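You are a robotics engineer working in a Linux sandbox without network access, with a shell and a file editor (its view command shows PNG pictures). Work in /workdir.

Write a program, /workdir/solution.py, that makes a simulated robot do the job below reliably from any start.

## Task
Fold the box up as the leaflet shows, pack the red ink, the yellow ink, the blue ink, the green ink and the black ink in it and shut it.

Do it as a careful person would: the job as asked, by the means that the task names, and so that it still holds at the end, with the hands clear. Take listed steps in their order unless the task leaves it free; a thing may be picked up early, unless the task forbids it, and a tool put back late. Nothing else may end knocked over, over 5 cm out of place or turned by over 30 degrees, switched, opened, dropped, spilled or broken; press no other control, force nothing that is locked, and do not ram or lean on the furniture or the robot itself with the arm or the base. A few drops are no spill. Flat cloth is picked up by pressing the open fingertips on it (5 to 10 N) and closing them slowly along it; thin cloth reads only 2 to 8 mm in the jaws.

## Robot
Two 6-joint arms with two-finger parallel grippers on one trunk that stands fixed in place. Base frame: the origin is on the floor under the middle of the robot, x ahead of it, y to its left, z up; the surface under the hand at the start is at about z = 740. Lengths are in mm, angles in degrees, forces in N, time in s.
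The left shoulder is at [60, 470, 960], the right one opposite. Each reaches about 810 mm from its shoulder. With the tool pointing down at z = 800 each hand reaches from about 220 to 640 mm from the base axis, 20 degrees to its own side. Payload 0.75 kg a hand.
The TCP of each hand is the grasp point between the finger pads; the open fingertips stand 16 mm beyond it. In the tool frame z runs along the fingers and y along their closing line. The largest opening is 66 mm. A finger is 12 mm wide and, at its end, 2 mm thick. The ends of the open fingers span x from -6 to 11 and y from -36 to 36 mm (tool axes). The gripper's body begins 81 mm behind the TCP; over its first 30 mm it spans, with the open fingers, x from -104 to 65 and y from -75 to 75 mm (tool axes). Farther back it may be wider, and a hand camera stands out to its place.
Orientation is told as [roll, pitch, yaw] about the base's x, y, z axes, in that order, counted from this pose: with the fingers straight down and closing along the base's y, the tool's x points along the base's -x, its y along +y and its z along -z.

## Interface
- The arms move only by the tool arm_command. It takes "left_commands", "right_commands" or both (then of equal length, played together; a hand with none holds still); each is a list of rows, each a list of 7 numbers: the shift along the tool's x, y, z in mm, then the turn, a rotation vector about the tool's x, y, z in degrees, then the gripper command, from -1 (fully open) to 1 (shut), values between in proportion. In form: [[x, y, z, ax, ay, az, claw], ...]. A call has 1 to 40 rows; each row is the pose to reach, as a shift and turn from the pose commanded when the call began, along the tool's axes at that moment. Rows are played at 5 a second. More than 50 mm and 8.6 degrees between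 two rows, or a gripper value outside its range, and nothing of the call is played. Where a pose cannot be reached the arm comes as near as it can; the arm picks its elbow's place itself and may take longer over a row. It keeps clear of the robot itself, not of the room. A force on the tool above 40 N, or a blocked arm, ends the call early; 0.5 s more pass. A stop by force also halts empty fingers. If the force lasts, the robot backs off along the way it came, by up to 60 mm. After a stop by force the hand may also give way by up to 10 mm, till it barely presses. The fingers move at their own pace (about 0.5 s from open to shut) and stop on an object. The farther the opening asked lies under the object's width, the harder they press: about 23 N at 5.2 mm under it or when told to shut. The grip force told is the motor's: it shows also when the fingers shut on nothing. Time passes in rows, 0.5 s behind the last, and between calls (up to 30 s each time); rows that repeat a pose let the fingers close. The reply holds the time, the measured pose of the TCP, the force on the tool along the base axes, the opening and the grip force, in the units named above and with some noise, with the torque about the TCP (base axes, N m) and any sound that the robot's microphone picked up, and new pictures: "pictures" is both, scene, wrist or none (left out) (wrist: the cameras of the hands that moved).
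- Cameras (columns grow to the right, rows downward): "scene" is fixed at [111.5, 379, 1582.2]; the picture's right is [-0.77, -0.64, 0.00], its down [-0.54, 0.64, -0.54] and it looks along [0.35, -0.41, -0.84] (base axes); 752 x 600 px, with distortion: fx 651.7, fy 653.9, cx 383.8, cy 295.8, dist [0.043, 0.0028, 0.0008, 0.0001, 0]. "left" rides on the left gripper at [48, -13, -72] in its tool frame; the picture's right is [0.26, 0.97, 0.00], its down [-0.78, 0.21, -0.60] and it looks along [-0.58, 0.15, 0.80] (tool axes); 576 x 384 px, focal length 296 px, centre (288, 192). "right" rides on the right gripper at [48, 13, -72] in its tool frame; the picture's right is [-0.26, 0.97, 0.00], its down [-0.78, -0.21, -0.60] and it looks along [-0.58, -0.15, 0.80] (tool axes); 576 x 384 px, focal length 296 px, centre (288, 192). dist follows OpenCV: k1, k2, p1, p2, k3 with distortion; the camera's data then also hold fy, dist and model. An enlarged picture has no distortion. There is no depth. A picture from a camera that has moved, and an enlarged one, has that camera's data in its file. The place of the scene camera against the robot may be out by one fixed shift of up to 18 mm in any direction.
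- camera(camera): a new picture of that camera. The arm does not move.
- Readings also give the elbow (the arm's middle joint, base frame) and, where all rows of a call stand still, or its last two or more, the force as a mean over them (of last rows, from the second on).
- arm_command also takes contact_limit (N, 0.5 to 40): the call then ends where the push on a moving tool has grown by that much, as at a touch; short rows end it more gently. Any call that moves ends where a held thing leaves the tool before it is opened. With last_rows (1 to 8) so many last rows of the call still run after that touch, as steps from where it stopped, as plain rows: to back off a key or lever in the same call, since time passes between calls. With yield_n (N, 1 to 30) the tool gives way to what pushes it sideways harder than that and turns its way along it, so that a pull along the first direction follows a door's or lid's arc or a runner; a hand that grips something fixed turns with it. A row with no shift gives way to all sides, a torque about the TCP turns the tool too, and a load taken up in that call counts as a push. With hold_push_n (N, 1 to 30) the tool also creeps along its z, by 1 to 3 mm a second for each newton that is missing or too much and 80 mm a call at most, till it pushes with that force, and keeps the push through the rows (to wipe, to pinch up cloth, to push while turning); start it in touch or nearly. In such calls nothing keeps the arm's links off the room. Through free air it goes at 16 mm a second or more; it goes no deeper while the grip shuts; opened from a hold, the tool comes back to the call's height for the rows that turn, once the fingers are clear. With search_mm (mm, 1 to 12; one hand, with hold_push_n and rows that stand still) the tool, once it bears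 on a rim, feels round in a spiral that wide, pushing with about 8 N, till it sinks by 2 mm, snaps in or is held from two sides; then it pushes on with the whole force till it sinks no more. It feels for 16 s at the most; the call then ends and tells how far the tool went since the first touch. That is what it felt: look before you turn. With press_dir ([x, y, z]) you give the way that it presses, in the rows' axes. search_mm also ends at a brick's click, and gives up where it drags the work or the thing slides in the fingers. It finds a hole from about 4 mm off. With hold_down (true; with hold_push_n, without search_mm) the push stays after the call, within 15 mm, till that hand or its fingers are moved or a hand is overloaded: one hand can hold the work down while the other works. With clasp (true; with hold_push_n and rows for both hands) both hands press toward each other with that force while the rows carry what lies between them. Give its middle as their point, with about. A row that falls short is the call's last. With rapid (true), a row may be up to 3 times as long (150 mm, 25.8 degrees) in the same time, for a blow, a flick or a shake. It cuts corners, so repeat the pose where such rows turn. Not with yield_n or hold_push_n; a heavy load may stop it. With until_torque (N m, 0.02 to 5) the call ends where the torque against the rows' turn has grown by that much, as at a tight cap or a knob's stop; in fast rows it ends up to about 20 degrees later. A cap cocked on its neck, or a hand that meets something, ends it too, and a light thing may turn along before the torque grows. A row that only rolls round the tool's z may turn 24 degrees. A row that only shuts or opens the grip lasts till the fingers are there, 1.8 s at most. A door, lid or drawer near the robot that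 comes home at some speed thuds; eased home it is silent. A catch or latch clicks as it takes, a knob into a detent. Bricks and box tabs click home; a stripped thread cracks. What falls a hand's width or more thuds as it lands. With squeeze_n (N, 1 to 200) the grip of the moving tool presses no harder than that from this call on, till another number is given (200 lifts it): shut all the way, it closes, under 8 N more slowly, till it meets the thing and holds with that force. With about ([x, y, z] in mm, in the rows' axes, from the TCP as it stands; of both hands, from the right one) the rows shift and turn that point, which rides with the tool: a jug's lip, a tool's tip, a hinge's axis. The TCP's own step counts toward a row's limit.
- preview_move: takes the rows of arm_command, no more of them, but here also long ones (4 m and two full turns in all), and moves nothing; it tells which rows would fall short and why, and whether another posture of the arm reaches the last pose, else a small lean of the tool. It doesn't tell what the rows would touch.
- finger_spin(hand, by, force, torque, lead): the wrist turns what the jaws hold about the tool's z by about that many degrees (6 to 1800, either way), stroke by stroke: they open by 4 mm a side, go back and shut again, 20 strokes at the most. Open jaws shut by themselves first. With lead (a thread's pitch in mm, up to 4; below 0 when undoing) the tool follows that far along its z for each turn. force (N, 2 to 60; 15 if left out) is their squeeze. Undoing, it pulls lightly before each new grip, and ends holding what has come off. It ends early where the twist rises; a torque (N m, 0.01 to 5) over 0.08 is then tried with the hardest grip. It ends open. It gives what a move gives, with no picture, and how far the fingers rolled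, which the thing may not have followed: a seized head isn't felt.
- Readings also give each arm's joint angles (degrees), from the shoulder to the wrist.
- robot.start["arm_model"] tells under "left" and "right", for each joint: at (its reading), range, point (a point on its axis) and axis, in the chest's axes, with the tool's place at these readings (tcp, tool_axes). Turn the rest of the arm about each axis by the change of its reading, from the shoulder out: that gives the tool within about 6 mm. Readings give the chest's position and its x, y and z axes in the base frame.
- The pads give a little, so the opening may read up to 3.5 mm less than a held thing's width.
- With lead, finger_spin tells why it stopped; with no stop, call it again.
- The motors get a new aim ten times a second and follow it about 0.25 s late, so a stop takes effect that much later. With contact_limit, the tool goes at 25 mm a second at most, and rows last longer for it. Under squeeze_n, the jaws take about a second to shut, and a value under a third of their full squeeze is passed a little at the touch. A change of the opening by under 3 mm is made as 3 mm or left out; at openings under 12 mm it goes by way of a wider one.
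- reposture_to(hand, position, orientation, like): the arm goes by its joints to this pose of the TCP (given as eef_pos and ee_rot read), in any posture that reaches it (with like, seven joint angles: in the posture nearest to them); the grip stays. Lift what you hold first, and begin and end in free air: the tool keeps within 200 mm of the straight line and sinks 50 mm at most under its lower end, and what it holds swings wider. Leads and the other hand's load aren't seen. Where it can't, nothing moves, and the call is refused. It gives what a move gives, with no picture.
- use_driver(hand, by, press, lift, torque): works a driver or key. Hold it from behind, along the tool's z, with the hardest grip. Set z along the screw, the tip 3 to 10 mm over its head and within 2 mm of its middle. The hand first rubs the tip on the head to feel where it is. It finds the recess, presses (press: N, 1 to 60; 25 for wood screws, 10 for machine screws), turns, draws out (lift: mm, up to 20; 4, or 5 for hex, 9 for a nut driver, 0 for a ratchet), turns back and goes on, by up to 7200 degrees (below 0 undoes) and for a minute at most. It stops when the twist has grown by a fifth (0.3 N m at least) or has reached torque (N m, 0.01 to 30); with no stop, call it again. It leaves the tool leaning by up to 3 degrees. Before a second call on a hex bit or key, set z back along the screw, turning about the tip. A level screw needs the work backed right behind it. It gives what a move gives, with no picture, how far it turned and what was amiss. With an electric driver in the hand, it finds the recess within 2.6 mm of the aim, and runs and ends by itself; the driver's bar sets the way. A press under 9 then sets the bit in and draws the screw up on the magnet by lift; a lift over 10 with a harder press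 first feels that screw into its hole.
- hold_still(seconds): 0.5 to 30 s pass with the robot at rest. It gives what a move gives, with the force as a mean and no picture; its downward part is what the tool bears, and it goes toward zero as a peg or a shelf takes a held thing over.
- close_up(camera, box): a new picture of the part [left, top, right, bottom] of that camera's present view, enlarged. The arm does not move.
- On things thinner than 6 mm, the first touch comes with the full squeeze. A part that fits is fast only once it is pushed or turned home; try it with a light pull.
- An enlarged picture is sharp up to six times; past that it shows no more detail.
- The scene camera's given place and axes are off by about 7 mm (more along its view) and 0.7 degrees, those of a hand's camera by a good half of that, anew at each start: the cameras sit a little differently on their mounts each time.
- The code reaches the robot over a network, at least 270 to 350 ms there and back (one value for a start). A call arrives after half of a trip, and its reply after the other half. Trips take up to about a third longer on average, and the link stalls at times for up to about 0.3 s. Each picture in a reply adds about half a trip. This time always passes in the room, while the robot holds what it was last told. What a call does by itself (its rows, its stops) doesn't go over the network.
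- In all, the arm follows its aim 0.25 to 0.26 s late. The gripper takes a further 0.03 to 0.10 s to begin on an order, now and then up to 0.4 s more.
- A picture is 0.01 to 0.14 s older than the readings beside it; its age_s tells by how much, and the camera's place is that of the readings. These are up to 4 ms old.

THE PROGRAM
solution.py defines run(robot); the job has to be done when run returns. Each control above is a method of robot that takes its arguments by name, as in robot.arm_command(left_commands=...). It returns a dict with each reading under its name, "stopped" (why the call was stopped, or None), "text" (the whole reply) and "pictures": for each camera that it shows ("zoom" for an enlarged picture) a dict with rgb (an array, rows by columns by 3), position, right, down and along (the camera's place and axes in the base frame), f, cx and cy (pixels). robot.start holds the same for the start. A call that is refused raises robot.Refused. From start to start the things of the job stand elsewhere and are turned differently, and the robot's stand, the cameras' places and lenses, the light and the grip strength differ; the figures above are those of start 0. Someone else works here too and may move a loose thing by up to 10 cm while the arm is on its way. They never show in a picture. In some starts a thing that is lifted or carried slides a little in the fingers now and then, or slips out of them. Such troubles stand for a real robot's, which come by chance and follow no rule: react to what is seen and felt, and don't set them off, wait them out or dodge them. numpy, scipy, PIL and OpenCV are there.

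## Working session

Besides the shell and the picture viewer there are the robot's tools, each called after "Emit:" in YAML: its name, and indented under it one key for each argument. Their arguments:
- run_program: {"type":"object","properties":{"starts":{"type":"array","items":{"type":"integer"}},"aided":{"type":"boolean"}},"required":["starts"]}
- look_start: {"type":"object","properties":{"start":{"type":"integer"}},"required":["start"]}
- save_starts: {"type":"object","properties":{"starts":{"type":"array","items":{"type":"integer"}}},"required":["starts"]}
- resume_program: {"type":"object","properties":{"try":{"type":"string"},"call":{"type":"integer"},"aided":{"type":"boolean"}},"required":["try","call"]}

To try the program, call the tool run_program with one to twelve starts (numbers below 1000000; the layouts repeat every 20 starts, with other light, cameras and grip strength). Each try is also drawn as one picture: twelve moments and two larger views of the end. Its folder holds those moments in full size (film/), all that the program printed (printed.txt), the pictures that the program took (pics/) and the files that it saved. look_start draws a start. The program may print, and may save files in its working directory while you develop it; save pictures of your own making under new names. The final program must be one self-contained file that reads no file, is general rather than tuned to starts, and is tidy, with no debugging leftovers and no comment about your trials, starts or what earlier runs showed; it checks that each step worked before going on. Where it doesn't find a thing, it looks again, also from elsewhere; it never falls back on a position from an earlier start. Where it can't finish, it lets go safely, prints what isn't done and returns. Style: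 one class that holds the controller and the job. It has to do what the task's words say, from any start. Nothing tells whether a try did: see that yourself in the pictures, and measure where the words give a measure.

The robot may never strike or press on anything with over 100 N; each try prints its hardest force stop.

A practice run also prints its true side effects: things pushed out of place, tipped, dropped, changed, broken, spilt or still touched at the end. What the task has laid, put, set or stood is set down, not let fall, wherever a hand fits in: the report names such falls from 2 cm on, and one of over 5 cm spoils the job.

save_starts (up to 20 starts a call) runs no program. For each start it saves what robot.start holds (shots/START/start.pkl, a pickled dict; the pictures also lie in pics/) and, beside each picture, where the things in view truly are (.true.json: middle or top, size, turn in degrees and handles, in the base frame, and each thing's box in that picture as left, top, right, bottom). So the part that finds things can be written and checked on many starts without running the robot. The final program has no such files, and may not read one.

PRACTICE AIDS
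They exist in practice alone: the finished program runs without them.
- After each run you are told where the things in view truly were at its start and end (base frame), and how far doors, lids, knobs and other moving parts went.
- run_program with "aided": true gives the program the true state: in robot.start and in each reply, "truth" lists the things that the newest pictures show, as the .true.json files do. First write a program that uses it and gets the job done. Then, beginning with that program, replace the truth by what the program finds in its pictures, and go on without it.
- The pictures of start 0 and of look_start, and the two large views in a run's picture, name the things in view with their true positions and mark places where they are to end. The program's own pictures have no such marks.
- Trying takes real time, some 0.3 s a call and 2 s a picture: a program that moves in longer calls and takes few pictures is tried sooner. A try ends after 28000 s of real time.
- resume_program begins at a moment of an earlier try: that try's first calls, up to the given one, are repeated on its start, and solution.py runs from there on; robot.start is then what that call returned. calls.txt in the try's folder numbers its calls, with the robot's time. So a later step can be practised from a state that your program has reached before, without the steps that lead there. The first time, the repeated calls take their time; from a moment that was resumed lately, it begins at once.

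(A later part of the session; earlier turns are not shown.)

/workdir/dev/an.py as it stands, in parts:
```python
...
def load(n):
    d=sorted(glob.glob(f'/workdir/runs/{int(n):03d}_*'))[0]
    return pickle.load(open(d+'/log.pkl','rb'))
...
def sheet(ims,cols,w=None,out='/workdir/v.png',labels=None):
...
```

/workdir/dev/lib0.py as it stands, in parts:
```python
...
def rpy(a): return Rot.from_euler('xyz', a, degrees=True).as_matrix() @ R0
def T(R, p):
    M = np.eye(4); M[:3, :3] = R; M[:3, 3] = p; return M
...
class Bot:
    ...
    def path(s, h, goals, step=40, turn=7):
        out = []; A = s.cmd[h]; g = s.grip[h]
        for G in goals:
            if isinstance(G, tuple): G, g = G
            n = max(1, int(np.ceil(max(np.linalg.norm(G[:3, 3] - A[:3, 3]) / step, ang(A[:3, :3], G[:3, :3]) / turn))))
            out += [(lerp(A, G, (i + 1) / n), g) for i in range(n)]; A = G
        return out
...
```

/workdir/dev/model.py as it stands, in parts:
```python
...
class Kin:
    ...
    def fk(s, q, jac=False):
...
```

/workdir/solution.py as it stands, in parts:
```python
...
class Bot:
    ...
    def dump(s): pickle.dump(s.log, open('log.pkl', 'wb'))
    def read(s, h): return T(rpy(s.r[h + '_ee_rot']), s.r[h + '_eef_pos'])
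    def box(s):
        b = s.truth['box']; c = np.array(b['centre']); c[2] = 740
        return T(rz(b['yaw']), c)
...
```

View /workdir/v.png

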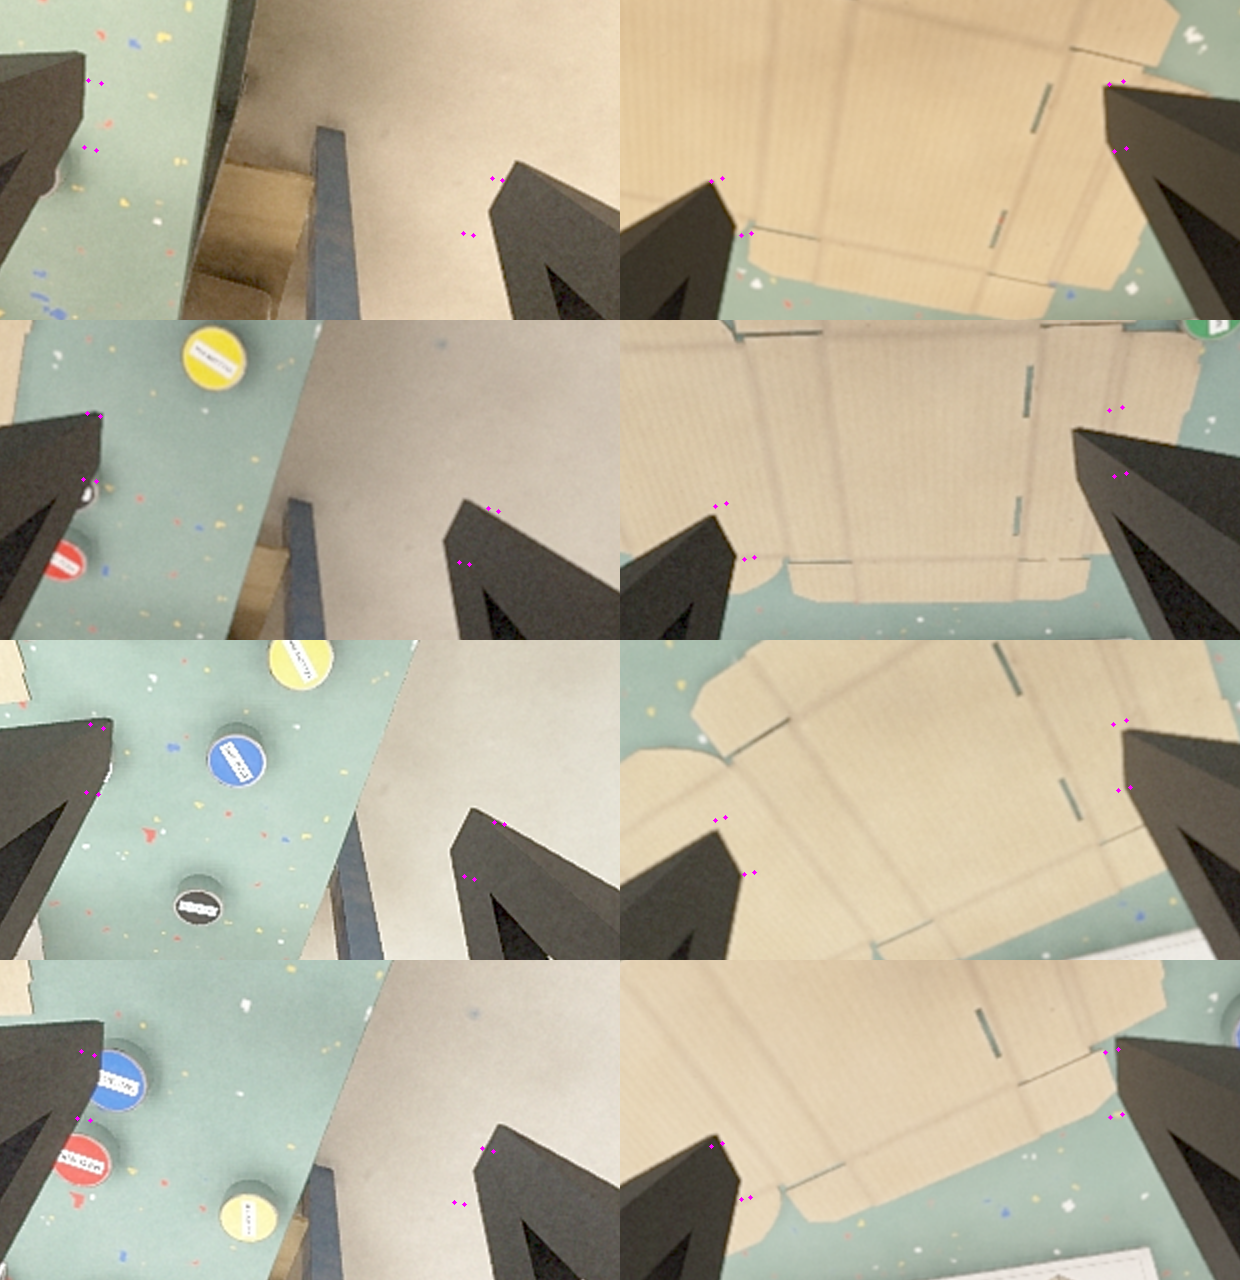

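```bash
cd /workdir; cat > /tmp/a.py <<'EOF'
import sys; sys.path.insert(0,'/workdir/dev')
from an import *
from model import *
np.set_printoptions(precision=2)
def ik(K,M,q):
    q=q.copy()
    for _ in range(20):
        A,ps,ax=K.fk(q,True)
        J=np.vstack([np.cross(ax,A[:3,3]-ps).T,ax.T*200])
        e=np.r_[M[:3,3]-A[:3,3],200*Rot.from_matrix(M[:3,:3]@A[:3,:3].T).as_rotvec()]
        q+=np.degrees(np.linalg.solve(J,e))
    return q
for n,h,idx in ((3,'right',range(10,25)),(3,'right',[2]),(4,'right',range(3,5)),(4,'left',range(18,23))):
    L=load(n); K=Kin(L[0]['arm_model'][h],np.array([0,0,960.]))
    if idx[0] in(10,18):
        A,ps,ax=K.fk(np.zeros(6),True); print(A,ps,ax)
    for i in idx:
        if i>=len(L): break
        e=L[i]; q=np.array(e[h+'_joint angles'])[[0,1,3,4,5,6]]; qp=np.array(L[i-1][h+'_joint angles'])[[0,1,3,4,5,6]]
        Rd=T(rpy(e[h+'_ee_rot']),e[h+'_eef_pos'])
        print(n,h,i,'err',ik(K,Rd,q)-ik(K,e['cmd'][h],q),'moved',np.round(q-qp))
EOF
python3 /tmp/a.py
```

```text
[[   1.     -0.     -0.    119.49]
 [   0.      1.     -0.   -470.1 ]
 [   0.      0.      1.   1759.78]
 [   0.      0.      0.      1.  ]] [[  60.   -470.    911.9 ]
 [  60.   -470.    960.  ]
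 [ 119.53 -470.   1260.03]
 [ 119.54 -470.01 1460.03]
 [ 119.55 -469.99 1560.06]
 [ 119.53 -470.01 1664.77]] [[ 0.  0.  1.]
 [ 0.  1.  0.]
 [ 0.  1. -0.]
 [-0.  0.  1.]
 [ 0.  1.  0.]
 [-0. -0.  1.]]Traceback (most recent call last):
  File "/tmp/a.py", line 19, in <module>
    e=L[i]; q=np.array(e[h+'_joint angles'])[[0,1,3,4,5,6]]; qp=np.array(L[i-1][h+'_joint angles'])[[0,1,3,4,5,6]]
                                                                         ~~~~~~^^^^^^^^^^^^^^^^^^^
KeyError: 'right_joint angles'
```

```bash
cd /workdir; sed -i "s/qp=np.array(L\[i-1\]\[h+'_joint angles'\])/qp=np.array([x for x in L[:i] if h+'_joint angles' in x][-1][h+'_joint angles'])/" /tmp/a.py; python3 /tmp/a.py | tail -n +15; python3 -c "
import sys; sys.path.insert(0,'/workdir/dev')
from an import *
L=load(3); print(L[4].keys(), L[4]['text'])"
```

```text
3 right 10 err [-0.3  -1.41  1.03  0.44  0.22 -0.41] moved [ 69.  22.   4.  -0. -26.  69.]
3 right 11 err [-0.07 -1.21  0.78  0.37  0.19 -0.25] moved [ 0.  0. -0.  0.  0.  0.]
3 right 12 err [-0.29 -1.36  1.22  0.42  0.11 -0.41] moved [  1.  16. -13.   0.  -2.   1.]
3 right 13 err [-0.26 -1.05  0.83  0.37 -0.03 -0.35] moved [ 0.  0. -0.  0.  0.  0.]
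3 right 14 err [ 0.41  1.12 -0.11 -0.06 -0.06  0.13] moved [-11.  -3.  14.  42. -16. -42.]
3 right 15 err [ 0.32  1.06 -0.    0.27 -0.09  0.1 ] moved [ 0. -0.  0.  0. -0. -0.]
3 right 16 err [-0.4  -0.48 -0.07  1.16 -0.4  -0.74] moved [ 21.  -4.   4. -84.  -9.  85.]
3 right 17 err [-0.34 -0.48 -0.02  0.54 -0.41 -0.59] moved [ 0.  0.  0. -1.  0.  0.]
3 right 18 err [-0.01 -0.9   0.71  0.25 -0.51  0.36] moved [ -10.    7.  -19.   43.   25. -133.]
3 right 19 err [ 0.02 -0.67  0.31  0.22 -0.05  0.1 ] moved [ 0.  0. -0.  0.  0. -0.]
3 right 20 err [-0.01 -0.59  0.15  0.37  0.19 -0.3 ] moved [ 0.  0. -0.  0.  0. 90.]
3 right 21 err [-0.01 -0.54  0.09  0.39  0.06 -0.21] moved [ 0.  0. -0.  0. -0.  0.]
3 right 22 err [ 0.22  1.31 -0.79  0.37 -0.26 -0.17] moved [ -1. -14.  13.   0.   2.  -1.]
3 right 23 err [ 0.18  1.04 -0.51  0.44 -0.19 -0.14] moved [ 0. -0.  0.  0.  0.  0.]
3 right 2 err [-0.25 -0.47  1.23  0.96 -0.04 -0.3 ] moved [-85. -35.  44.   1.  -9. -85.]
4 right 3 err [-0.45 -0.86  0.12  1.01  0.48 -0.44] moved [ 58.  29.   2. -10. -58.   1.]
4 right 4 err [ 0.28 -0.94  0.73  0.57 -0.2  -0.56] moved [-14.  19. -12.  53.  17. -42.]
[[   1.      0.     -0.    119.66]
 [  -0.      1.      0.    470.01]
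 [   0.     -0.      1.   1759.71]
 [   0.      0.      0.      1.  ]] [[  60.    470.    912.  ]
 [  60.    470.    960.  ]
 [ 119.62  469.99 1260.03]
 [ 119.68  469.99 1459.94]
 [ 119.71  470.02 1560.  ]
 [ 119.73  469.97 1664.71]] [[ 0.  0. -1.]
 [ 0.  1.  0.]
 [ 0.  1.  0.]
 [-0. -0. -1.]
 [ 0.  1. -0.]
 [ 0. -0. -1.]]
4 left 18 err [-0.08 -0.51  0.47 -0.37  0.11  0.4 ] moved [ 22.  41. -16.  42. -23. -18.]
4 left 19 err [-0.15  1.29 -0.61 -1.54 -0.08  1.33] moved [  12.   -9.   30.   54.  -50. -155.]
4 left 20 err [ 0.31 -0.57  0.41 -0.58 -0.16  0.14] moved [-10.  27. -54. -46.  58. 205.]
4 left 21 err [ 0.09  1.61 -0.39 -0.23  0.22  0.07] moved [  -2.  -24.   44.    7.  -39. -146.]
4 left 22 err [-0.3   0.23 -0.83 -0.7   0.62  0.03] moved [  7.  33. -66. -23.  36. 172.]
dict_keys(['stopped', 'text', '3.94 times; it has an f, cx and cy of its own', 'truth', 'tag', 'cmd', 'pictures']) 3.94 times; it has an f, cx and cy of its own
```

```bash
mkdir -p /workdir/dev/parts; cd /workdir/dev; cat > parts/00_head.py <<'EOF'
"""Folds a roll-end mailer box from its flat blank, packs five ink pots in it and shuts it."""
import cv2
import numpy as np
from scipy.ndimage import gaussian_filter, map_coordinates
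from scipy.optimize import least_squares
from scipy.spatial.transform import Rotation

HANDS = ("left", "right")
UP = np.array([0.0, 0.0, 1.0])

# Arm: link lengths (mm), joint limits and the lag that friction causes in each joint (degrees).
UPPER_ARM = np.array([59.55, 0.0, 300.0])
FOREARM = 300.0
WRIST_TO_TCP = 199.7
JOINT_LOW = np.array([-170.0, -100.0, 16.0, -171.0, -101.0, -171.0])
JOINT_HIGH = np.array([170.0, 68.0, 174.0, 171.0, 122.0, 171.0])
JOINT_SIGN = {"left": np.array([-1, 1, 1, -1, 1, -1]), "right": np.ones(6)}
JOINT_LAG = np.array([0.27, 1.1, 0.8, 0.4, 0.25, 0.3])
FINGERTIP = 16.0
FULL_OPEN = 66.0
CARD = 3.0


def unit(v):
    v = np.asarray(v, float)
    return v / np.linalg.norm(v)


def turn(axis, degrees):
    """Rotation matrix about an axis (0, 1, 2 or a vector)."""
    x, y, z = np.eye(3)[axis] if np.isscalar(axis) else unit(axis)
    cross = np.array([[0, -z, y], [z, 0, -x], [-y, x, 0]])
    a = np.radians(degrees)
    return np.eye(3) + np.sin(a) * cross + (1 - np.cos(a)) * cross @ cross


def pose(rotation=None, position=(0, 0, 0)):
    m = np.eye(4)
    if rotation is not None:
        m[:3, :3] = rotation
    m[:3, 3] = position
    return m


def shift(x=0.0, y=0.0, z=0.0):
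    return pose(None, (x, y, z))


def small_pose(v):
    """Pose from a shift (mm) and a rotation vector (degrees)."""
    return pose(Rotation.from_rotvec(v[3:6], degrees=True).as_matrix(), v[:3])


def hinge(point, axis, degrees):
    r = turn(axis, degrees)
    return pose(r, np.asarray(point) - r @ point)


def inverse(m):
    return pose(m[:3, :3].T, -m[:3, :3].T @ m[:3, 3])


def apply(m, points):
    return np.asarray(points, float) @ m[:3, :3].T + m[:3, 3]


def rotation_vector(r):
    return Rotation.from_matrix(r[:3, :3]).as_rotvec(degrees=True)


def blend(a, b, s):
    r = Rotation.from_rotvec(s * rotation_vector(inverse(a) @ b), degrees=True).as_matrix()
    return pose(a[:3, :3] @ r, a[:3, 3] + s * (b[:3, 3] - a[:3, 3]))


def aim(position, along, closing):
    """Hand pose from the fingertips' place, the way they point and their closing line."""
    z = unit(along)
    y = unit(np.asarray(closing, float) - z * (z @ closing))
    return pose(np.column_stack([np.cross(y, z), y, z]), position)


def heading(azimuth, dip):
    """Unit vector at an azimuth, pointing down by dip degrees."""
    a, d = np.radians([azimuth, dip])
    return np.array([np.cos(a) * np.cos(d), np.sin(a) * np.cos(d), -np.sin(d)])


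def yaw_of(m):
    return np.degrees(np.arctan2(m[1, 0], m[0, 0]))


def wrap(degrees):
    return (degrees + 180.0) % 360.0 - 180.0


class GiveUp(Exception):
    """A step cannot be finished."""


class OutOfReach(GiveUp):
    """A planned pose lies outside the arm's range."""
EOF
cat > parts/10_arm.py <<'EOF'


class InkBoxPacker:
    """The controller of both arms and the job."""

    def __init__(self, robot):
        self.robot = robot
        self.reading = robot.start
        chest = np.array(robot.start["chest position"])
        self.shoulder = {h: chest + robot.start["arm_model"][h]["point"][1] for h in HANDS}
        self.offset = {h: np.zeros(6) for h in HANDS}
        self.tool = {h: shift(z=FINGERTIP) for h in HANDS}
        self.mount = {h: inverse(self.read_tcp(h)) @ self.camera_pose(robot.start["pictures"][h]) for h in HANDS}
        self.command = {h: self.read_tcp(h) for h in HANDS}
        self.goal = {h: self.read_joints(h) for h in HANDS}
        self.lead = {h: np.zeros(6) for h in HANDS}
        self.opening = {h: FULL_OPEN for h in HANDS}
        self.scene = {k: v for k, v in robot.start["pictures"]["scene"].items() if k != "rgb"}
        self.scene_pose = self.camera_pose(self.scene)
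        self.box = None

    # ---------------------------------------------------------------- kinematics

    def read_tcp(self, hand):
        r = Rotation.from_euler("xyz", self.reading[hand + "_ee_rot"], degrees=True).as_matrix()
        return pose(r @ np.diag([-1.0, 1.0, -1.0]), self.reading[hand + "_eef_pos"])

    def read_joints(self, hand):
        coarse = np.array(self.reading[hand + "_joint angles"])[[0, 1, 3, 4, 5, 6]] * JOINT_SIGN[hand]
        fine = self.solve_joints(hand, self.read_tcp(hand), coarse)
        return fine if fine is not None and np.abs(fine - coarse).max() < 0.5 else coarse

    def links(self, hand, q):
        """Elbow, wrist and the pose of the TCP for the joint angles q."""
        r = turn(2, q[0]) @ turn(1, q[1])
        elbow = self.shoulder[hand] + r @ UPPER_ARM
        r = r @ turn(1, q[2])
        wrist = elbow + FOREARM * r[:, 2]
        r = r @ turn(2, q[3]) @ turn(1, q[4]) @ turn(2, q[5])
        return elbow, wrist, pose(r, wrist + WRIST_TO_TCP * r[:, 2])

    def solve_joints(self, hand, tcp, near):
        """The joint angles nearest to `near` that give this TCP pose, or None."""
        w = tcp[:3, 3] - WRIST_TO_TCP * tcp[:3, 2] - self.shoulder[hand]
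        span, upper = np.linalg.norm(w), np.linalg.norm(UPPER_ARM)
        if not 60.0 < span < upper + FOREARM:
            return None
        waist = np.degrees(np.arctan2(w[1], w[0]))
        lean = np.arctan2(np.hypot(w[0], w[1]), w[2])
        first = lean - np.arccos((upper**2 + span**2 - FOREARM**2) / (2 * upper * span))
        second = np.degrees(lean + np.arccos((FOREARM**2 + span**2 - upper**2) / (2 * FOREARM * span)))
        first = np.degrees(first - np.arctan2(UPPER_ARM[0], UPPER_ARM[2]))
        r = (turn(2, waist) @ turn(1, second)).T @ tcp[:3, :3]
        wrist = np.degrees([np.arctan2(r[1, 2], r[0, 2]), np.arccos(np.clip(r[2, 2], -1, 1)),
                            np.arctan2(r[2, 1], -r[2, 0])])
        options = [near[3:] + wrap(o - near[3:]) for o in (wrist, wrist * [1, -1, 1] + [180, 0, 180])]
        return np.r_[waist, first, second - first, min(options, key=lambda o: np.abs(o - near[3:]).sum())]

    def hand_at(self, hand, q):
        """True pose of the point between the fingertips for the joint readings q."""
        return self.links(hand, q + self.offset[hand])[2] @ self.tool[hand]

    def joints_for(self, hand, target, near):
        q = self.solve_joints(hand, target @ inverse(self.tool[hand]), near + self.offset[hand])
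        if q is not None:
            q = q - self.offset[hand]
            if np.all(q > JOINT_LOW) and np.all(q < JOINT_HIGH):
                return q
        raise OutOfReach(f"the {hand} hand cannot reach {np.round(target[:3, 3])}")

    def where(self, hand):
        return self.hand_at(hand, self.read_joints(hand))

    def target(self, hand):
        return self.hand_at(hand, self.goal[hand])

    # ---------------------------------------------------------------- motion

    def plan(self, hand, waypoints, step, start=None):
        """Rows of (joint angles, opening) along straight lines through the waypoints."""
        q = self.goal[hand] if start is None else start
        here, opening, rows = self.hand_at(hand, q), self.opening[hand], []
        for point in waypoints:
            if isinstance(point, tuple):
                point, opening = point
            way = inverse(here) @ point
            angle = np.linalg.norm(rotation_vector(way))
            count = max(1, int(np.ceil(max(np.linalg.norm(way[:3, 3]) / step, angle / min(6.0, 0.5 * step)))))
            for i in range(count):
                q = self.joints_for(hand, blend(here, point, (i + 1) / count), q)
                rows.append((q, opening))
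            here = point
        return rows

    def play(self, plans, **options):
        """Plays planned rows, with each joint led ahead by its friction lag. False if the call was stopped."""
        count = max(len(rows) for rows in plans.values())
        plans = {h: rows + rows[-1:] * (count - len(rows)) for h, rows in plans.items()}
        for first in range(0, count, 40):
            commands = {}
            for hand, rows in plans.items():
                origin, commands[hand + "_commands"] = inverse(self.command[hand]), []
                for q, opening in rows[first:first + 40]:
                    self.lead[hand] = np.clip(self.lead[hand] + 2.0 * (q - self.goal[hand]), -JOINT_LAG, JOINT_LAG)
                    self.goal[hand], self.opening[hand] = q, opening
                    self.command[hand] = self.links(hand, q + self.lead[hand])[2]
                    row = origin @ self.command[hand]
                    claw = float(np.clip(1.0 - 2.0 * opening / FULL_OPEN, -1.0, 1.0))
                    commands[hand + "_commands"].append([*map(float, row[:3, 3]), *map(float, rotation_vector(row)), claw])
            self.reading = self.robot.arm_command(**commands, **options)
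            if self.reading["stopped"] or "short by" in self.reading["text"]:
                for hand in plans:
                    self.command[hand], self.goal[hand] = self.read_tcp(hand), self.read_joints(hand)
                    self.lead[hand] = np.zeros(6)
                return False
        return True

    def move(self, hand, *waypoints, step=30.0, **options):
        return self.play({hand: self.plan(hand, waypoints, step)}, **options)

    def move_both(self, left, right, step=30.0, **options):
        return self.play({"left": self.plan("left", left, step), "right": self.plan("right", right, step)}, **options)

    def plan_swing(self, hand, target, opening=None):
        """Rows straight through joint space to the target, for long moves in free air."""
        start = self.goal[hand]
        end = self.posture(hand, target)
        count = 1
        while True:
            qs = [start + (end - start) * i / count for i in range(count + 1)]
            tcps = [self.links(hand, q)[2] for q in qs]
            ways = [inverse(a) @ b for a, b in zip(tcps, tcps[1:])]
            excess = max(max(np.linalg.norm(w[:3, 3]) / 34.0, np.linalg.norm(rotation_vector(w)) / 6.0) for w in ways)
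            excess = max(excess, np.abs(end - start).max() / count / 10.0)
            if excess <= 1.0:
                return [(q, self.opening[hand] if opening is None else opening) for q in qs[1:]]
            count = max(count + 1, int(count * excess))

    def posture(self, hand, target):
        """Joint angles for a pose, with the wrist bent downward."""
        q = self.solve_joints(hand, target @ inverse(self.tool[hand]), np.array([0, 0, 0, 0, 90.0, 0]))
        if q is None:
            raise OutOfReach(f"the {hand} hand cannot reach {np.round(target[:3, 3])}")
        if q[4] < 0:
            q[3:] = wrap(q[3:] * [1, -1, 1] + [180, 0, 180])
        return self.joints_for(hand, target, q)

    def swing(self, hand, target, opening=None):
        return self.play({hand: self.plan_swing(hand, target, opening)})

    def grip(self, hand, opening, rows=3, **options):
        return self.play({hand: [(self.goal[hand], opening)] * rows}, **options)

    def settle(self, hand, tolerance=0.8, tries=3):
        """Trims the joints' leads until the hand stands where it was sent."""
        for _ in range(tries):
            if np.linalg.norm(self.where(hand)[:3, 3] - self.target(hand)[:3, 3]) < tolerance:
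                return
            miss = self.goal[hand] - self.read_joints(hand)
            lead = np.where(np.abs(miss) < 0.06, self.lead[hand],
                            np.where(miss * self.lead[hand] > 0, self.lead[hand] + 0.8 * miss, 0.6 * np.sign(miss) * JOINT_LAG))
            self.lead[hand] = lead
            origin, self.command[hand] = inverse(self.command[hand]), self.links(hand, self.goal[hand] + lead)[2]
            row = origin @ self.command[hand]
            claw = float(np.clip(1.0 - 2.0 * self.opening[hand] / FULL_OPEN, -1.0, 1.0))
            self.reading = self.robot.arm_command(**{hand + "_commands": [[*map(float, row[:3, 3]), *map(float, rotation_vector(row)), claw]]})
EOF
cat > parts/20_cam.py <<'EOF'

    # ---------------------------------------------------------------- cameras

    @staticmethod
    def camera_pose(picture):
        u, _, v = np.linalg.svd(np.column_stack([picture["right"], picture["down"], picture["along"]]))
        return pose(u @ v, picture["position"])

    @staticmethod
    def project(view, points, camera=None):
        """Pixels and depths of points in a view."""
        p = apply(inverse(view["pose"] if camera is None else camera), points)
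        depth = np.maximum(p[..., 2], 1.0)
        x, y = p[..., 0] / depth, p[..., 1] / depth
        if "dist" in view:
            k1, k2, p1, p2, k3 = view["dist"]
            r = np.minimum(x * x + y * y, 1.0)
            scale = 1 + r * (k1 + r * (k2 + r * k3))
            x, y = x * scale + 2 * p1 * x * y + p2 * (r + 2 * x * x), y * scale + p1 * (r + 2 * y * y) + 2 * p2 * x * y
        return np.stack([view["cx"] + view["f"] * x, view["cy"] + view.get("fy", view["f"]) * y], -1), p[..., 2]

    @staticmethod
    def sample(image, pixels, order=1):
        return map_coordinates(image, [pixels[..., 1] - 0.5, pixels[..., 0] - 0.5], order=order, mode="nearest")

    def hand_view(self, hand):
        """A picture from a hand at rest, with the camera's calibrated pose."""
        self.reading = self.robot.hold_still(seconds=0.5)
        reply = self.robot.camera(camera=hand)
        if hand + "_eef_pos" in reply:
            self.reading = reply
        q = self.read_joints(hand)
        return dict(reply["pictures"][hand], hand=hand, joints=q, opening=self.reading[hand + "_opening"],
                    pose=self.links(hand, q + self.offset[hand])[2] @ self.mount[hand])

    def scene_view(self, points=None):
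        """The scene camera's picture, enlarged to the given points if there are any."""
        if points is None:
            return dict(self.robot.camera(camera="scene")["pictures"]["scene"], pose=self.scene_pose)
        pixels, _ = self.project(self.scene, points, self.scene_pose)
        low = np.clip(pixels.min(0), 0, [700, 550]).astype(int)
        high = np.clip(pixels.max(0), low + 50, [752, 600]).astype(int)
        reply = self.robot.close_up(camera="scene", box=[*map(int, low), *map(int, high)])
        return dict(reply["pictures"]["zoom"], pose=self.scene_pose)
EOF
cat > harness.py <<'EOF'


import pickle, traceback, time, os
np.set_printoptions(precision=1, suppress=True, linewidth=200)
class Spy:
    def __init__(s, robot, n0=0):
        s._r = robot; s.start = robot.start; s.Refused = robot.Refused; s.n = n0; s.log = []; s.truth = {}; s.tag = ''; s.job = None
        s.note('start', {}, robot.start)
    def note(s, name, kw, r):
        for t in r.get('truth', []) or []: s.truth[t['name']] = dict(t, n=s.n)
        e = {k: v for k, v in r.items() if k != 'text'}; e.setdefault('pictures', {})
        extra = [l for l in r['text'].split('\n') if not l.startswith(('time_s', 'left_', 'right_', 'chest', 'left joints', 'right joints')) and 'times; it has' not in l]
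        if extra and name not in ('start', 'camera', 'close_up'): print('   !', s.n, s.tag, extra)
        e.update(tag=s.tag, call=name, n=s.n, extra=extra)
        j = s.job
        if j is not None: e.update(goal={h: j.goal[h].copy() for h in HANDS}, lead={h: j.lead[h].copy() for h in HANDS}, box=None if j.box is None else j.box.copy())
        s.log.append(e)
    def __getattr__(s, name):
        f = getattr(s._r, name)
        def call(**kw):
            r = f(**kw); s.n += 1; s.note(name, kw, r); return r
        return call
class Dev(InkBoxPacker):
    def ck(s, name):
        d = {k: v for k, v in s.__dict__.items() if k != 'robot'}
        pickle.dump((s.robot.n, d, s.robot.truth), open(f'ck_{name}.pkl', 'wb')); print('CK', name, s.robot.n, 't', s.reading['time_s'])
    def tag(s, t): s.robot.tag = t
    def true_box(s):
        b = s.robot.truth['box']; return pose(turn(2, b['yaw']), [*b['centre'][:2], 740])
    def angles(s):
        short = lambda n: ''.join(w[0] for w in n.split()[1:]) if n != 'box lid' else 'lid'
        return ' '.join(f"{short(n)}={t['now']:.0f}" + ('' if t['n'] == s.robot.n else '?') for n, t in sorted(s.robot.truth.items()) if 'now' in t and abs(t['now']) >= 0.5)
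    def show(s, hand, note=''):
        W, G = inverse(s.box) @ s.where(hand), inverse(s.box) @ s.target(hand)
        print(s.robot.n, s.robot.tag, note, hand[0], 'at', W[:3, 3], 'err', W[:3, 3] - G[:3, 3], 'F', s.box[:3, :3].T @ s.reading[hand + '_force'], 'op', s.reading[hand + '_opening'])
    def snap(s, note='', c=(0, 0, 20), r=190):
        s.robot.tag = note or s.robot.tag
        s.scene_view(apply(s.box, np.array(c) + r * np.array([[1, 0, 0], [-1, 0, 0], [0, 1, 0], [0, -1, 0], [.7, .7, 0], [-.7, .7, 0], [.7, -.7, 0], [-.7, -.7, 0]])))
        b = s.robot.truth.get('box')
        print(s.robot.n, note, '|', s.angles(), '|', b and (b['centre'], b['yaw'], b['tilt']))
def run(robot):
    if RESUME:
        n, d, truth = pickle.loads(RESUME)
        spy = Spy(robot, n); job = Dev.__new__(Dev); job.__dict__.update(d); job.robot = spy; spy.truth = dict(truth, **spy.truth)
    else:
        spy = Spy(robot); job = Dev(spy)
    spy.job = job
    try: experiment(job)
    except Exception: print(traceback.format_exc()[-1500:])
    finally:
        pickle.dump(spy.log, open('log.pkl', 'wb')); job.ck('end')
        print('\n' * 3 + '.' * 2600)
EOF
cat > build.py <<'EOF'
import sys,glob,pickle,os
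os.chdir('/workdir/dev')
core=''.join(open(f).read() for f in sorted(glob.glob('parts/*.py')))
open('core.py','w').write(core)
if len(sys.argv)>1 and sys.argv[1]=='final':
    open('../solution.py','w').write(core+open('tail.py').read())
elif len(sys.argv)>1:
    res=None
    if len(sys.argv)>2:
        d=sorted(glob.glob(f'/workdir/runs/{int(sys.argv[2]):03d}_*'))[0]
        res=open(f'{d}/ck_{sys.argv[3]}.pkl','rb').read(); print('resume',os.path.basename(d),'call',pickle.loads(res)[0])
    open('../solution.py','w').write(core+open('harness.py').read()+f'\nRESUME={res!r}\n'+open(sys.argv[1]).read())
EOF
python3 build.py; cat > /tmp/a.py <<'EOF'
import sys; sys.path.insert(0,'/workdir/dev')
from an import *
ims=[];
for h in ('left','right'):
    L=load(4); A=np.array([e['pictures'][h]['rgb'] for e in L if e['tag']=='cal' and h in e['pictures']])
    m=A.max(0); ims.append(cv2.resize(m[60:330,100:520],None,fx=2,fy=2,interpolation=cv2.INTER_CUBIC))
sheet(ims,2)
EOF
python3 /tmp/a.py
```

```text
(no output)
```

View /workdir/v.png

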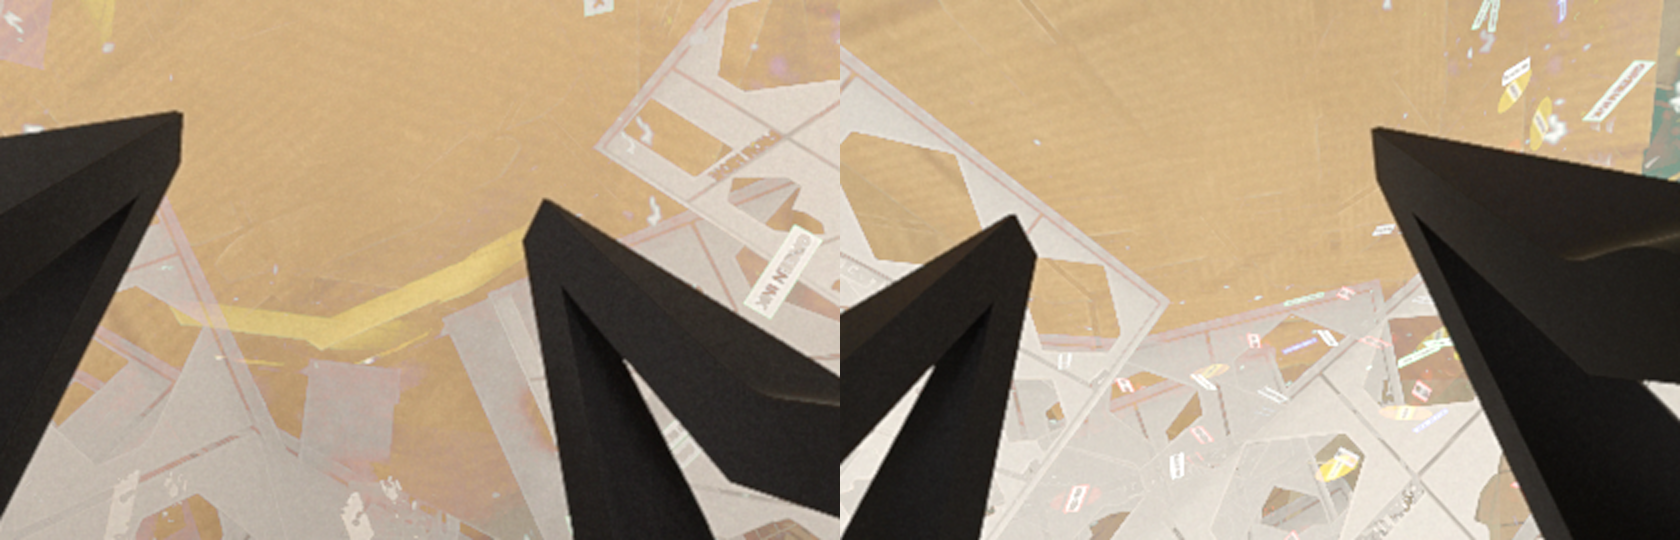

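```bash
cd /workdir; cat > /tmp/a.py <<'EOF'
import sys; sys.path.insert(0,'/workdir/dev')
from an import *
import core as C
from scipy.optimize import least_squares
from scipy.ndimage import distance_transform_edt as edt
np.set_printoptions(precision=3)
J=C.InkBoxPacker
data=[]
def add(img,c,M,h):
    g=cv2.resize(img.max(2).astype(np.float32),None,fx=4,fy=4,interpolation=cv2.INTER_CUBIC)
    lo=cv2.erode(g,np.ones((25,25))); hi=cv2.dilate(g,np.ones((25,25)))
    m=(g<np.where(hi-lo>50,(lo+hi)/2,85))&(lo<70)
    sd=(edt(~m)-edt(m))/4
    data.append((sd,dict(c,rgb=None),C.inverse(M@C.shift(z=16))@J.camera_pose(c),h))
L=load(4)
for h in ('left','right'):
    A=np.array([e['pictures'][h]['rgb'] for e in L if e['tag']=='cal' and h in e['pictures']])
    e=L[0]; add(A.max(0),e['pictures'][h],T(rpy(e[h+'_ee_rot']),e[h+'_eef_pos']),h)
for s in range(20):
    d=pickle.load(open(f'shots/{s}/start.pkl','rb'))
    for h in ('left','right'): add(d['pictures'][h]['rgb'],d['pictures'][h],T(rpy(d[h+'_ee_rot']),d[h+'_eef_pos']),h)
def pts(m):
    a,t,ax,ay,bx,by=m; P=[]
    for s in (-1,1):
        for k in np.linspace(1,20,10): P+=[(a+ax*k,s*(33+t+ay*k),-k),(-a-bx*k,s*(33+by*k),-k)]
        for k in np.linspace(-.8,.8,10): P+=[(a*k,s*33,0)]
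    return np.array(P)
def res(x,m,d):
    return J.sample(d[0],4*J.project(d[1],pts(m),C.shift(*x)@d[2])[0])
m=np.array([5,1.5,.35,.37,.3,.05])
xs=[]
for d in data:
    x=np.zeros(3)
    for fs in (10,3,1): x=least_squares(res,x,args=(m,d),loss='soft_l1',f_scale=fs,diff_step=None,x_scale=1).x
    xs.append(x)
f=lambda v: np.r_[np.concatenate([res(v[6+3*i:9+3*i],v[:6],d) for i,d in enumerate(data)]),(v[:6]-m)*[0,0,0,10,0,10]]
o=least_squares(f,np.r_[m,np.ravel(xs)],loss='cauchy',f_scale=.5,max_nfev=30)
print(o.x[:6]); X=o.x[6:].reshape(-1,3); print(X[:2],X[22:24]); print('mean',np.median(X[2::2],0),np.median(X[3::2],0),'sd',X[2:].std(0)); print(np.median(abs(o.fun[:-6].reshape(len(data),-1)),1).round(2))
EOF
python3 /tmp/a.py
```

```text
[4.783 2.685 0.246 0.296 0.353 0.095]
[[ 2.295  1.256 -7.788]
 [ 2.919  5.538 -4.774]] [[ 2.292  1.261 -7.715]
 [ 2.919  5.536 -4.746]]
mean [-2.271  0.22  -0.519] [-1.894  0.073  1.559] sd [3.878 2.948 4.574]
[0.27 0.24 0.35 0.26 0.26 0.34 0.36 0.2  0.22 0.34 0.3  0.32 0.49 0.18 0.28 0.26 0.34 0.23 0.27 0.38 0.23 0.27 0.29 0.16 0.35 0.28 0.27 0.28 0.2  0.34 0.34 0.27 0.26 0.16 0.22 0.37 0.37 0.34 0.17
 0.32 0.38 0.28]
```

```bash
cd /workdir/dev; cat >> parts/00_head.py <<'EOF'
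EOF
cat > parts/05_blank.py <<'EOF'


# The blank, lying flat. Origin: under the middle of its floor; y runs from the front to the lid.
HALF_OUTLINE = np.array([
    (0, -173.2), (33, -173.2), (34.8, -176.2), (66.3, -176.2), (68, -173.2), (86, -173.2), (89, -126.4), (89, -120.8),
    (93, -120.8), (93, -75.5), (92, -71.5), (92, -69), (95, -69), (95, -128.7), (127.8, -128.7), (138, -109), (138, -69),
    (139.8, -69), (139.8, 69), (138, 69), (138, 104.5), (128, 124.3), (95, 124.3), (95, 69), (91.5, 69), (91.5, 120.9),
    (87.6, 120.9), (87.6, 127), (95, 128.5), (105.5, 136), (117, 150.5), (127.3, 171), (127.3, 232), (87.6, 247),
    (87.6, 254.5), (82.5, 254.5), (70.7, 293.9)])
OUTLINE = np.vstack([HALF_OUTLINE, (HALF_OUTLINE * [-1, 1])[:0:-1]])
SLOTS = [np.array([(a, -63.6), (b, -63.6), (b, -68.2), (a, -68.2)]) for a, b in ((32, 69), (-69, -32))]


def edge_points(polygons, spacing, shortest=8.0):
    """Points along the polygons' sides, on the card's upper face, and the outward normals there."""
    points, normals = [], []
    for polygon in polygons:
        for a, b in zip(polygon, np.roll(polygon, -1, 0)):
            length = np.linalg.norm(b - a)
            if length >= shortest:
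                way = (b - a) / length
                for s in np.linspace(2.5, length - 2.5, max(2, int(length / spacing))):
                    points.append([*(a + way * s), CARD])
                    normals.append([way[1], -way[0], 0.0])
    return np.array(points), np.array(normals)
EOF
cat > parts/30_calib.py <<'EOF'

    # ---------------------------------------------------------------- calibration on the flat blank

    @staticmethod
    def prepare(view):
        """Adds the channels that edge searches use to a view."""
        smooth = gaussian_filter(view["rgb"].astype(np.float32), (0.7, 0.7, 0))
        view["red"] = smooth[..., 0]
        view["warmth"] = 300.0 * np.log((smooth[..., 0] + 10) / (smooth[..., 1] + 10))
        dark = cv2.morphologyEx((view["rgb"].max(2) < 62).astype(np.uint8), cv2.MORPH_OPEN, np.ones((9, 9)))
        view["dark"] = cv2.dilate(dark, np.ones((7, 7)))
        return view

    def in_picture(self, view, pixels, depth):
        rows, columns = view["rgb"].shape[:2]
        return (depth > 20) & np.all((pixels > 3) & (pixels < [columns - 3, rows - 3]), -1)

    def match_outline(self, view, camera, box, reach):
        """Finds the blank's edges within `reach` pixels of where they are expected."""
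        points, normals = edge_points([OUTLINE] + SLOTS, 5.0)
        pixels, depth = self.project(view, apply(box, points), camera)
        along = self.project(view, apply(box, points + np.cross(UP, normals)), camera)[0] - pixels
        out = along[:, ::-1] * [-1, 1] / np.maximum(np.linalg.norm(along, axis=1, keepdims=True), 1e-6)
        steps = np.arange(-reach, reach + 0.1, 0.25)
        probes = pixels[:, None] + out[:, None] * steps[:, None]
        image = view["red"] if reach < 6 else view["warmth"]
        drop = self.sample(image, probes - 0.7 * out[:, None]) - self.sample(image, probes + 0.7 * out[:, None])
        drop[self.sample(view["dark"], probes, 0) > 0] = 0
        best = drop.argmax(1)
        seen = self.in_picture(view, pixels, depth) & (self.sample(view["dark"], pixels, 0) == 0)
        found = seen & (drop.max(1) > 8) & (best > 0) & (best < len(steps) - 1)
        return points[found], (pixels + out * steps[best][:, None])[found], out[found], seen.sum()

    def edge_errors(self, view, camera, box, match):
        points, pixels, out, _ = match
        return ((self.project(view, apply(box, points), camera)[0] - pixels) * out).sum(1)

    def fit_camera(self, view, box, search=0.0):
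        """The camera pose at which the flat blank looks as in the view, and the share of its edges that agree."""
        camera = view["pose"]
        if search:
            points, normals = edge_points([OUTLINE], 8.0, 20.0)
            inner, outer = apply(box, points - 7 * normals), apply(box, points + 7 * normals)
            warmth = gaussian_filter(view["warmth"], 3.0)

            def contrast(trial):
                (a, depth), (b, _) = self.project(view, inner, trial), self.project(view, outer, trial)
                ok = self.in_picture(view, a, depth) & self.in_picture(view, b, depth)
                ok &= (self.sample(view["dark"], a, 0) == 0) & (self.sample(view["dark"], b, 0) == 0)
                return np.clip(self.sample(warmth, a[ok]) - self.sample(warmth, b[ok]), -80, 80).sum()

            grid = np.arange(-search, search + 0.1, 2.0)
            camera = max((camera @ small_pose([0, 0, 0, a, b, c]) for a in grid for b in grid for c in grid[::2]), key=contrast)
        for reach in (16, 12, 8, 8, 5, 3, 2):
            match = self.match_outline(view, camera, box, reach)
            fit = least_squares(lambda x: np.r_[self.edge_errors(view, camera @ small_pose(x), box, match), x / [10, 10, 10, 3, 3, 3]],
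                                np.zeros(6), loss="cauchy", f_scale=max(0.5, reach / 5))
            camera = camera @ small_pose(fit.x)
        good = np.abs(fit.fun[:-6]) < 1.0
        return camera, tuple(part[good] for part in match[:3]) + (match[3],), good.sum() / max(match[3], 60)

    def fit_fingers(self, hand, views):
        """The camera's pose in the fingertips' frame, from the open fingers' silhouette."""
        image = np.max([v["rgb"] for v in views], axis=(0, 3)).astype(np.float32)
        image = cv2.resize(image, None, fx=4, fy=4, interpolation=cv2.INTER_CUBIC)
        low, high = cv2.erode(image, np.ones((25, 25))), cv2.dilate(image, np.ones((25, 25)))
        finger = ((image < np.where(high - low > 50, (low + high) / 2, 85)) & (low < 70)).astype(np.uint8)
        distance = (cv2.distanceTransform(1 - finger, cv2.DIST_L2, 0) - cv2.distanceTransform(finger, cv2.DIST_L2, 0)) / 4
        points = []
        for side in (-1, 1):
            for back in np.linspace(1, 20, 10):
                points += [(4.78 + 0.246 * back, side * (35.68 + 0.296 * back), -back),
                           (-4.78 - 0.353 * back, side * (33 + 0.095 * back), -back)]
            points += [(x, side * 33, 0) for x in np.linspace(-3.8, 3.8, 10)]
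        camera, x = inverse(self.tool[hand]) @ self.mount[hand], np.zeros(3)
        for scale in (10, 3, 0.5):
            x = least_squares(lambda v: self.sample(distance, 4 * self.project(views[0], points, shift(*v) @ camera)[0]),
                              x, loss="soft_l1", f_scale=scale).x
        return shift(*x) @ camera

    def solve_calibration(self):
        """Joint offsets, camera mounts and the blank's poses that explain all calibration views."""
        count = 1 + max(v["lay"] for v in self.calibration_views)
        lays = self.lays[:count]

        def unpack(x):
            arms = {h: (x[12 * i:12 * i + 6], self.nominal_mount[h] @ small_pose(x[12 * i + 6:12 * i + 12])) for i, h in enumerate(HANDS)}
            return arms, [lay @ small_pose([p[0], p[1], x[24] + 740.0 - lay[2, 3], 0, 0, p[2]]) for lay, p in zip(lays, x[25:].reshape(-1, 3))]

        def errors(x):
            arms, boxes = unpack(x)
            parts = []
            for view in self.calibration_views:
                offset, mount = arms[view["hand"]]
                camera = self.links(view["hand"], view["joints"] + offset)[2] @ mount
                parts.append(0.15 * self.edge_errors(view, camera, boxes[view["lay"]], view["match"]))
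            return np.concatenate(parts + [x / spread])

        spread = np.r_[np.tile([1, 1.5, 1.5, 3, 3, 4, 1, 1, 1, 0.5, 0.5, 0.5], 2), 1.0, np.tile([25, 25, 4], count)]
        fit = least_squares(errors, np.zeros(len(spread)), method="lm")
        arms, self.lays[:count] = unpack(fit.x)
        for hand, (offset, mount) in arms.items():
            self.offset[hand], self.mount[hand] = offset, mount
            self.tool[hand] = mount @ inverse(self.camera_on_tips[hand])
        return np.sqrt(np.mean(fit.fun[:-len(spread)] ** 2)) / 0.15, fit.x
EOF
sed -i 's/self.tool = {h: shift(z=FINGERTIP) for h in HANDS}/self.tool = {h: shift(2.3, 0, FINGERTIP) for h in HANDS}/' parts/10_arm.py
cat > x1.py <<'EOF'
def calib(s):
    s.box = s.true_box(); s.lays = [s.box.copy()]; s.calibration_views = []
    s.nominal_mount = dict(s.mount); s.camera_on_tips = {h: inverse(s.tool[h]) @ s.mount[h] for h in HANDS}
    s.park = {h: aim([330, sg * 430, 1000], heading(0, 90), [0, 1, 0]) for h, sg in (('left', 1), ('right', -1))}
    s.play({h: s.plan_swing(h, s.park[h]) for h in HANDS})
    for h, sg in (('left', -1), ('right', 1)):
        c = apply(s.box, [0, -40 if h == 'left' else 20, 0]); views = []
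        az0 = np.degrees(np.arctan2(*(c - s.shoulder[h])[1::-1]))
        for az, dip, roll, dist in ((0, 70, 0, 230), (35, 55, 60, 170), (-40, 60, -70, 170), (0, 45, 100, 150), (20, 75, -100, 130), (-25, 50, 20, 120)):
            d = heading(az0 + sg * az, dip); M = aim(c, d, heading(az0 + sg * az + 90, 0)) @ pose(turn(2, sg * roll))
            M[:3, 3] = c - dist * unit(M[:3, :3] @ [-0.35, 0, 1])
            M[2, 3] = max(M[2, 3], 820)
            for k in range(20):
                try: s.tag('cal'); s.swing(h, M); break
                except OutOfReach: M[:3, 3] -= 15 * heading(az0, 0)
            v = s.prepare(s.hand_view(h)); views.append(v)
            t0 = time.time()
            cam, v['match'], q = s.fit_camera(v, s.lays[0], search=12 if len(views) == 1 else 6); v['lay'] = 0
            E = inverse(v['pose']) @ cam
            if q > 0.5: s.calibration_views.append(v)
            rms, x = s.solve_calibration()
            print(h, k, 'q %.2f' % q, len(v['match'][0]), E[:3, 3], rotation_vector(E), 'rms %.2f' % rms, 'dt %.1f' % (time.time() - t0))
        s.tool[h] = shift(2.3, 0, FINGERTIP); s.mount[h] = s.nominal_mount[h]
        s.camera_on_tips[h] = s.fit_fingers(h, views); s.nominal_mount[h] = s.tool[h] @ s.camera_on_tips[h]
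        rms, x = s.solve_calibration(); print(rms, x); print(s.tool[h][:3, 3])
        s.swing(h, s.park[h])
    s.box = s.lays[0]; print(s.box[:3, 3], yaw_of(s.box))
    for v in s.calibration_views:
        for k in ('rgb', 'red', 'warmth', 'dark'): v.pop(k)
def experiment(s):
    calib(s); s.ck('cal')
EOF
python3 build.py x1.py
```

```text
(no output)
```

Emit:
run_program:
  starts: [11]
  aided: true

```text
start 11: the program ran to its end; ended at 102 s after 39 calls; force stops 0; side effects: none; picture: runs/005_start11/film.png
truly, at the start (base frame, mm): box middle [357.0, -140.0, 741.0], turned -172.0 degrees; red ink middle [418.0, 112.0, 750.0], turned 122.0 degrees; box inside top [357.0, -141.0, 743.0], turned -172.0 degrees; yellow ink middle [327.0, 200.0, 750.0], turned 66.0 degrees; blue ink middle [513.0, 68.0, 750.0], turned 91.0 degrees; green ink middle [403.0, 196.0, 750.0], turned -58.0 degrees; box front wall middle [343.0, -45.0, 741.0], turned to -0.0 degrees (shut 90.0, open 0.0); box wall top middle [339.0, -18.0, 741.0], turned to -0.0 degrees (shut 90.0, open 0.0); box inner wall middle [335.0, 9.0, 741.0], turned to 0.0 degrees (shut 90.0, open 0.0); box right front ear middle [229.0, -59.0, 741.0], turned to -0.0 degrees (shut 90.0, open 0.0); box right side middle [242.0, -156.0, 741.0], turned to 0.0 degrees (shut 90.0, open 0.0); box left front ear middle [457.0, -27.0, 741.0], turned to -0.0 degrees (shut 90.0, open 0.0); box left side middle [471.0, -123.0, 741.0], turned to 0.0 degrees (shut 90.0, open 0.0); box back wall middle [370.0, -234.0, 741.0], turned to -0.0 degrees (shut 90.0, open 0.0); box right back ear middle [256.0, -250.0, 741.0], turned to 0.0 degrees (shut 90.0, open 0.0); box left back ear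 middle [484.0, -218.0, 741.0], turned to 0.0 degrees (shut 90.0, open 0.0)
truly, at the end (base frame, mm): box middle [357.0, -140.0, 741.0], turned -172.0 degrees; red ink middle [418.0, 112.0, 750.0], turned 122.0 degrees; box inside top [357.0, -141.0, 743.0], turned -172.0 degrees; yellow ink middle [327.0, 200.0, 750.0], turned 66.0 degrees; blue ink middle [513.0, 68.0, 750.0], turned 91.0 degrees; green ink middle [403.0, 196.0, 750.0], turned -58.0 degrees; black ink middle [572.0, 154.0, 750.0], turned 37.0 degrees; box lid flap middle [395.0, -409.0, 741.0], turned to 0.0 degrees (shut 90.0, open 0.0); box right lid wing middle [279.0, -342.0, 741.0], turned to 0.0 degrees (shut 90.0, open 0.0); box lid middle [383.0, -324.0, 741.0], turned to 0.0 degrees (shut 90.0, open 0.0); box right back ear middle [256.0, -250.0, 741.0], turned to 0.0 degrees (shut 90.0, open 0.0); box left lid wing middle [487.0, -312.0, 741.0], turned to 0.0 degrees (shut 90.0, open 0.0); box back wall middle [370.0, -234.0, 741.0], turned to -0.0 degrees (shut 90.0, open 0.0); box left back ear middle [484.0, -218.0, 741.0], turned to 0.0 degrees (shut 90.0, open 0.0); box right side middle [242.0, -156.0, 741.0], turned to 0.0 degrees (shut 90.0, open 0.0); box left side middle [471.0, -123.0, 741.0], turned to 0.0 degrees (shut 90.0, open 0.0)
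truly, parts that move: box front wall turns from 90 (shut) to 0 (open) degrees: -0 at the start, -0 to -0 on the way, -0 at the end; box wall top turns from 90 (shut) to 0 (open) degrees: -0 at the start, -0 to -0 on the way, -0 at the end; box inner wall turns from 90 (shut) to 0 (open) degrees: 0 at the start, 0 to 0 on the way, 0 at the end; box right front ear turns from 90 (shut) to 0 (open) degrees: -0 at the start, -0 to -0 on the way, -0 at the end; box right side turns from 90 (shut) to 0 (open) degrees: 0 at the start, 0 to 0 on the way, 0 at the end; box left front ear turns from 90 (shut) to 0 (open) degrees: -0 at the start, -0 to -0 on the way, -0 at the end; box left side turns from 90 (shut) to 0 (open) degrees: 0 at the start, 0 to 0 on the way, 0 at the end; box back wall turns from 90 (shut) to 0 (open) degrees: -0 at the start, -0 to -0 on the way, -0 at the end
................................................................................................................................................................................................................................................................................................................................................................................................................................................................................................................................................................................................................................................................................................................................................................................................................................................................................................................................................................................................................................................................................................................................................................................................................................................................................................................................................................................................................................................................................................................................................................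...................................................................................................................................................................................................................................................................................................................................................................................................................................................................................................................................................................................................................................................................................................................................................................................................................................................................................................................................................................................................................................
```

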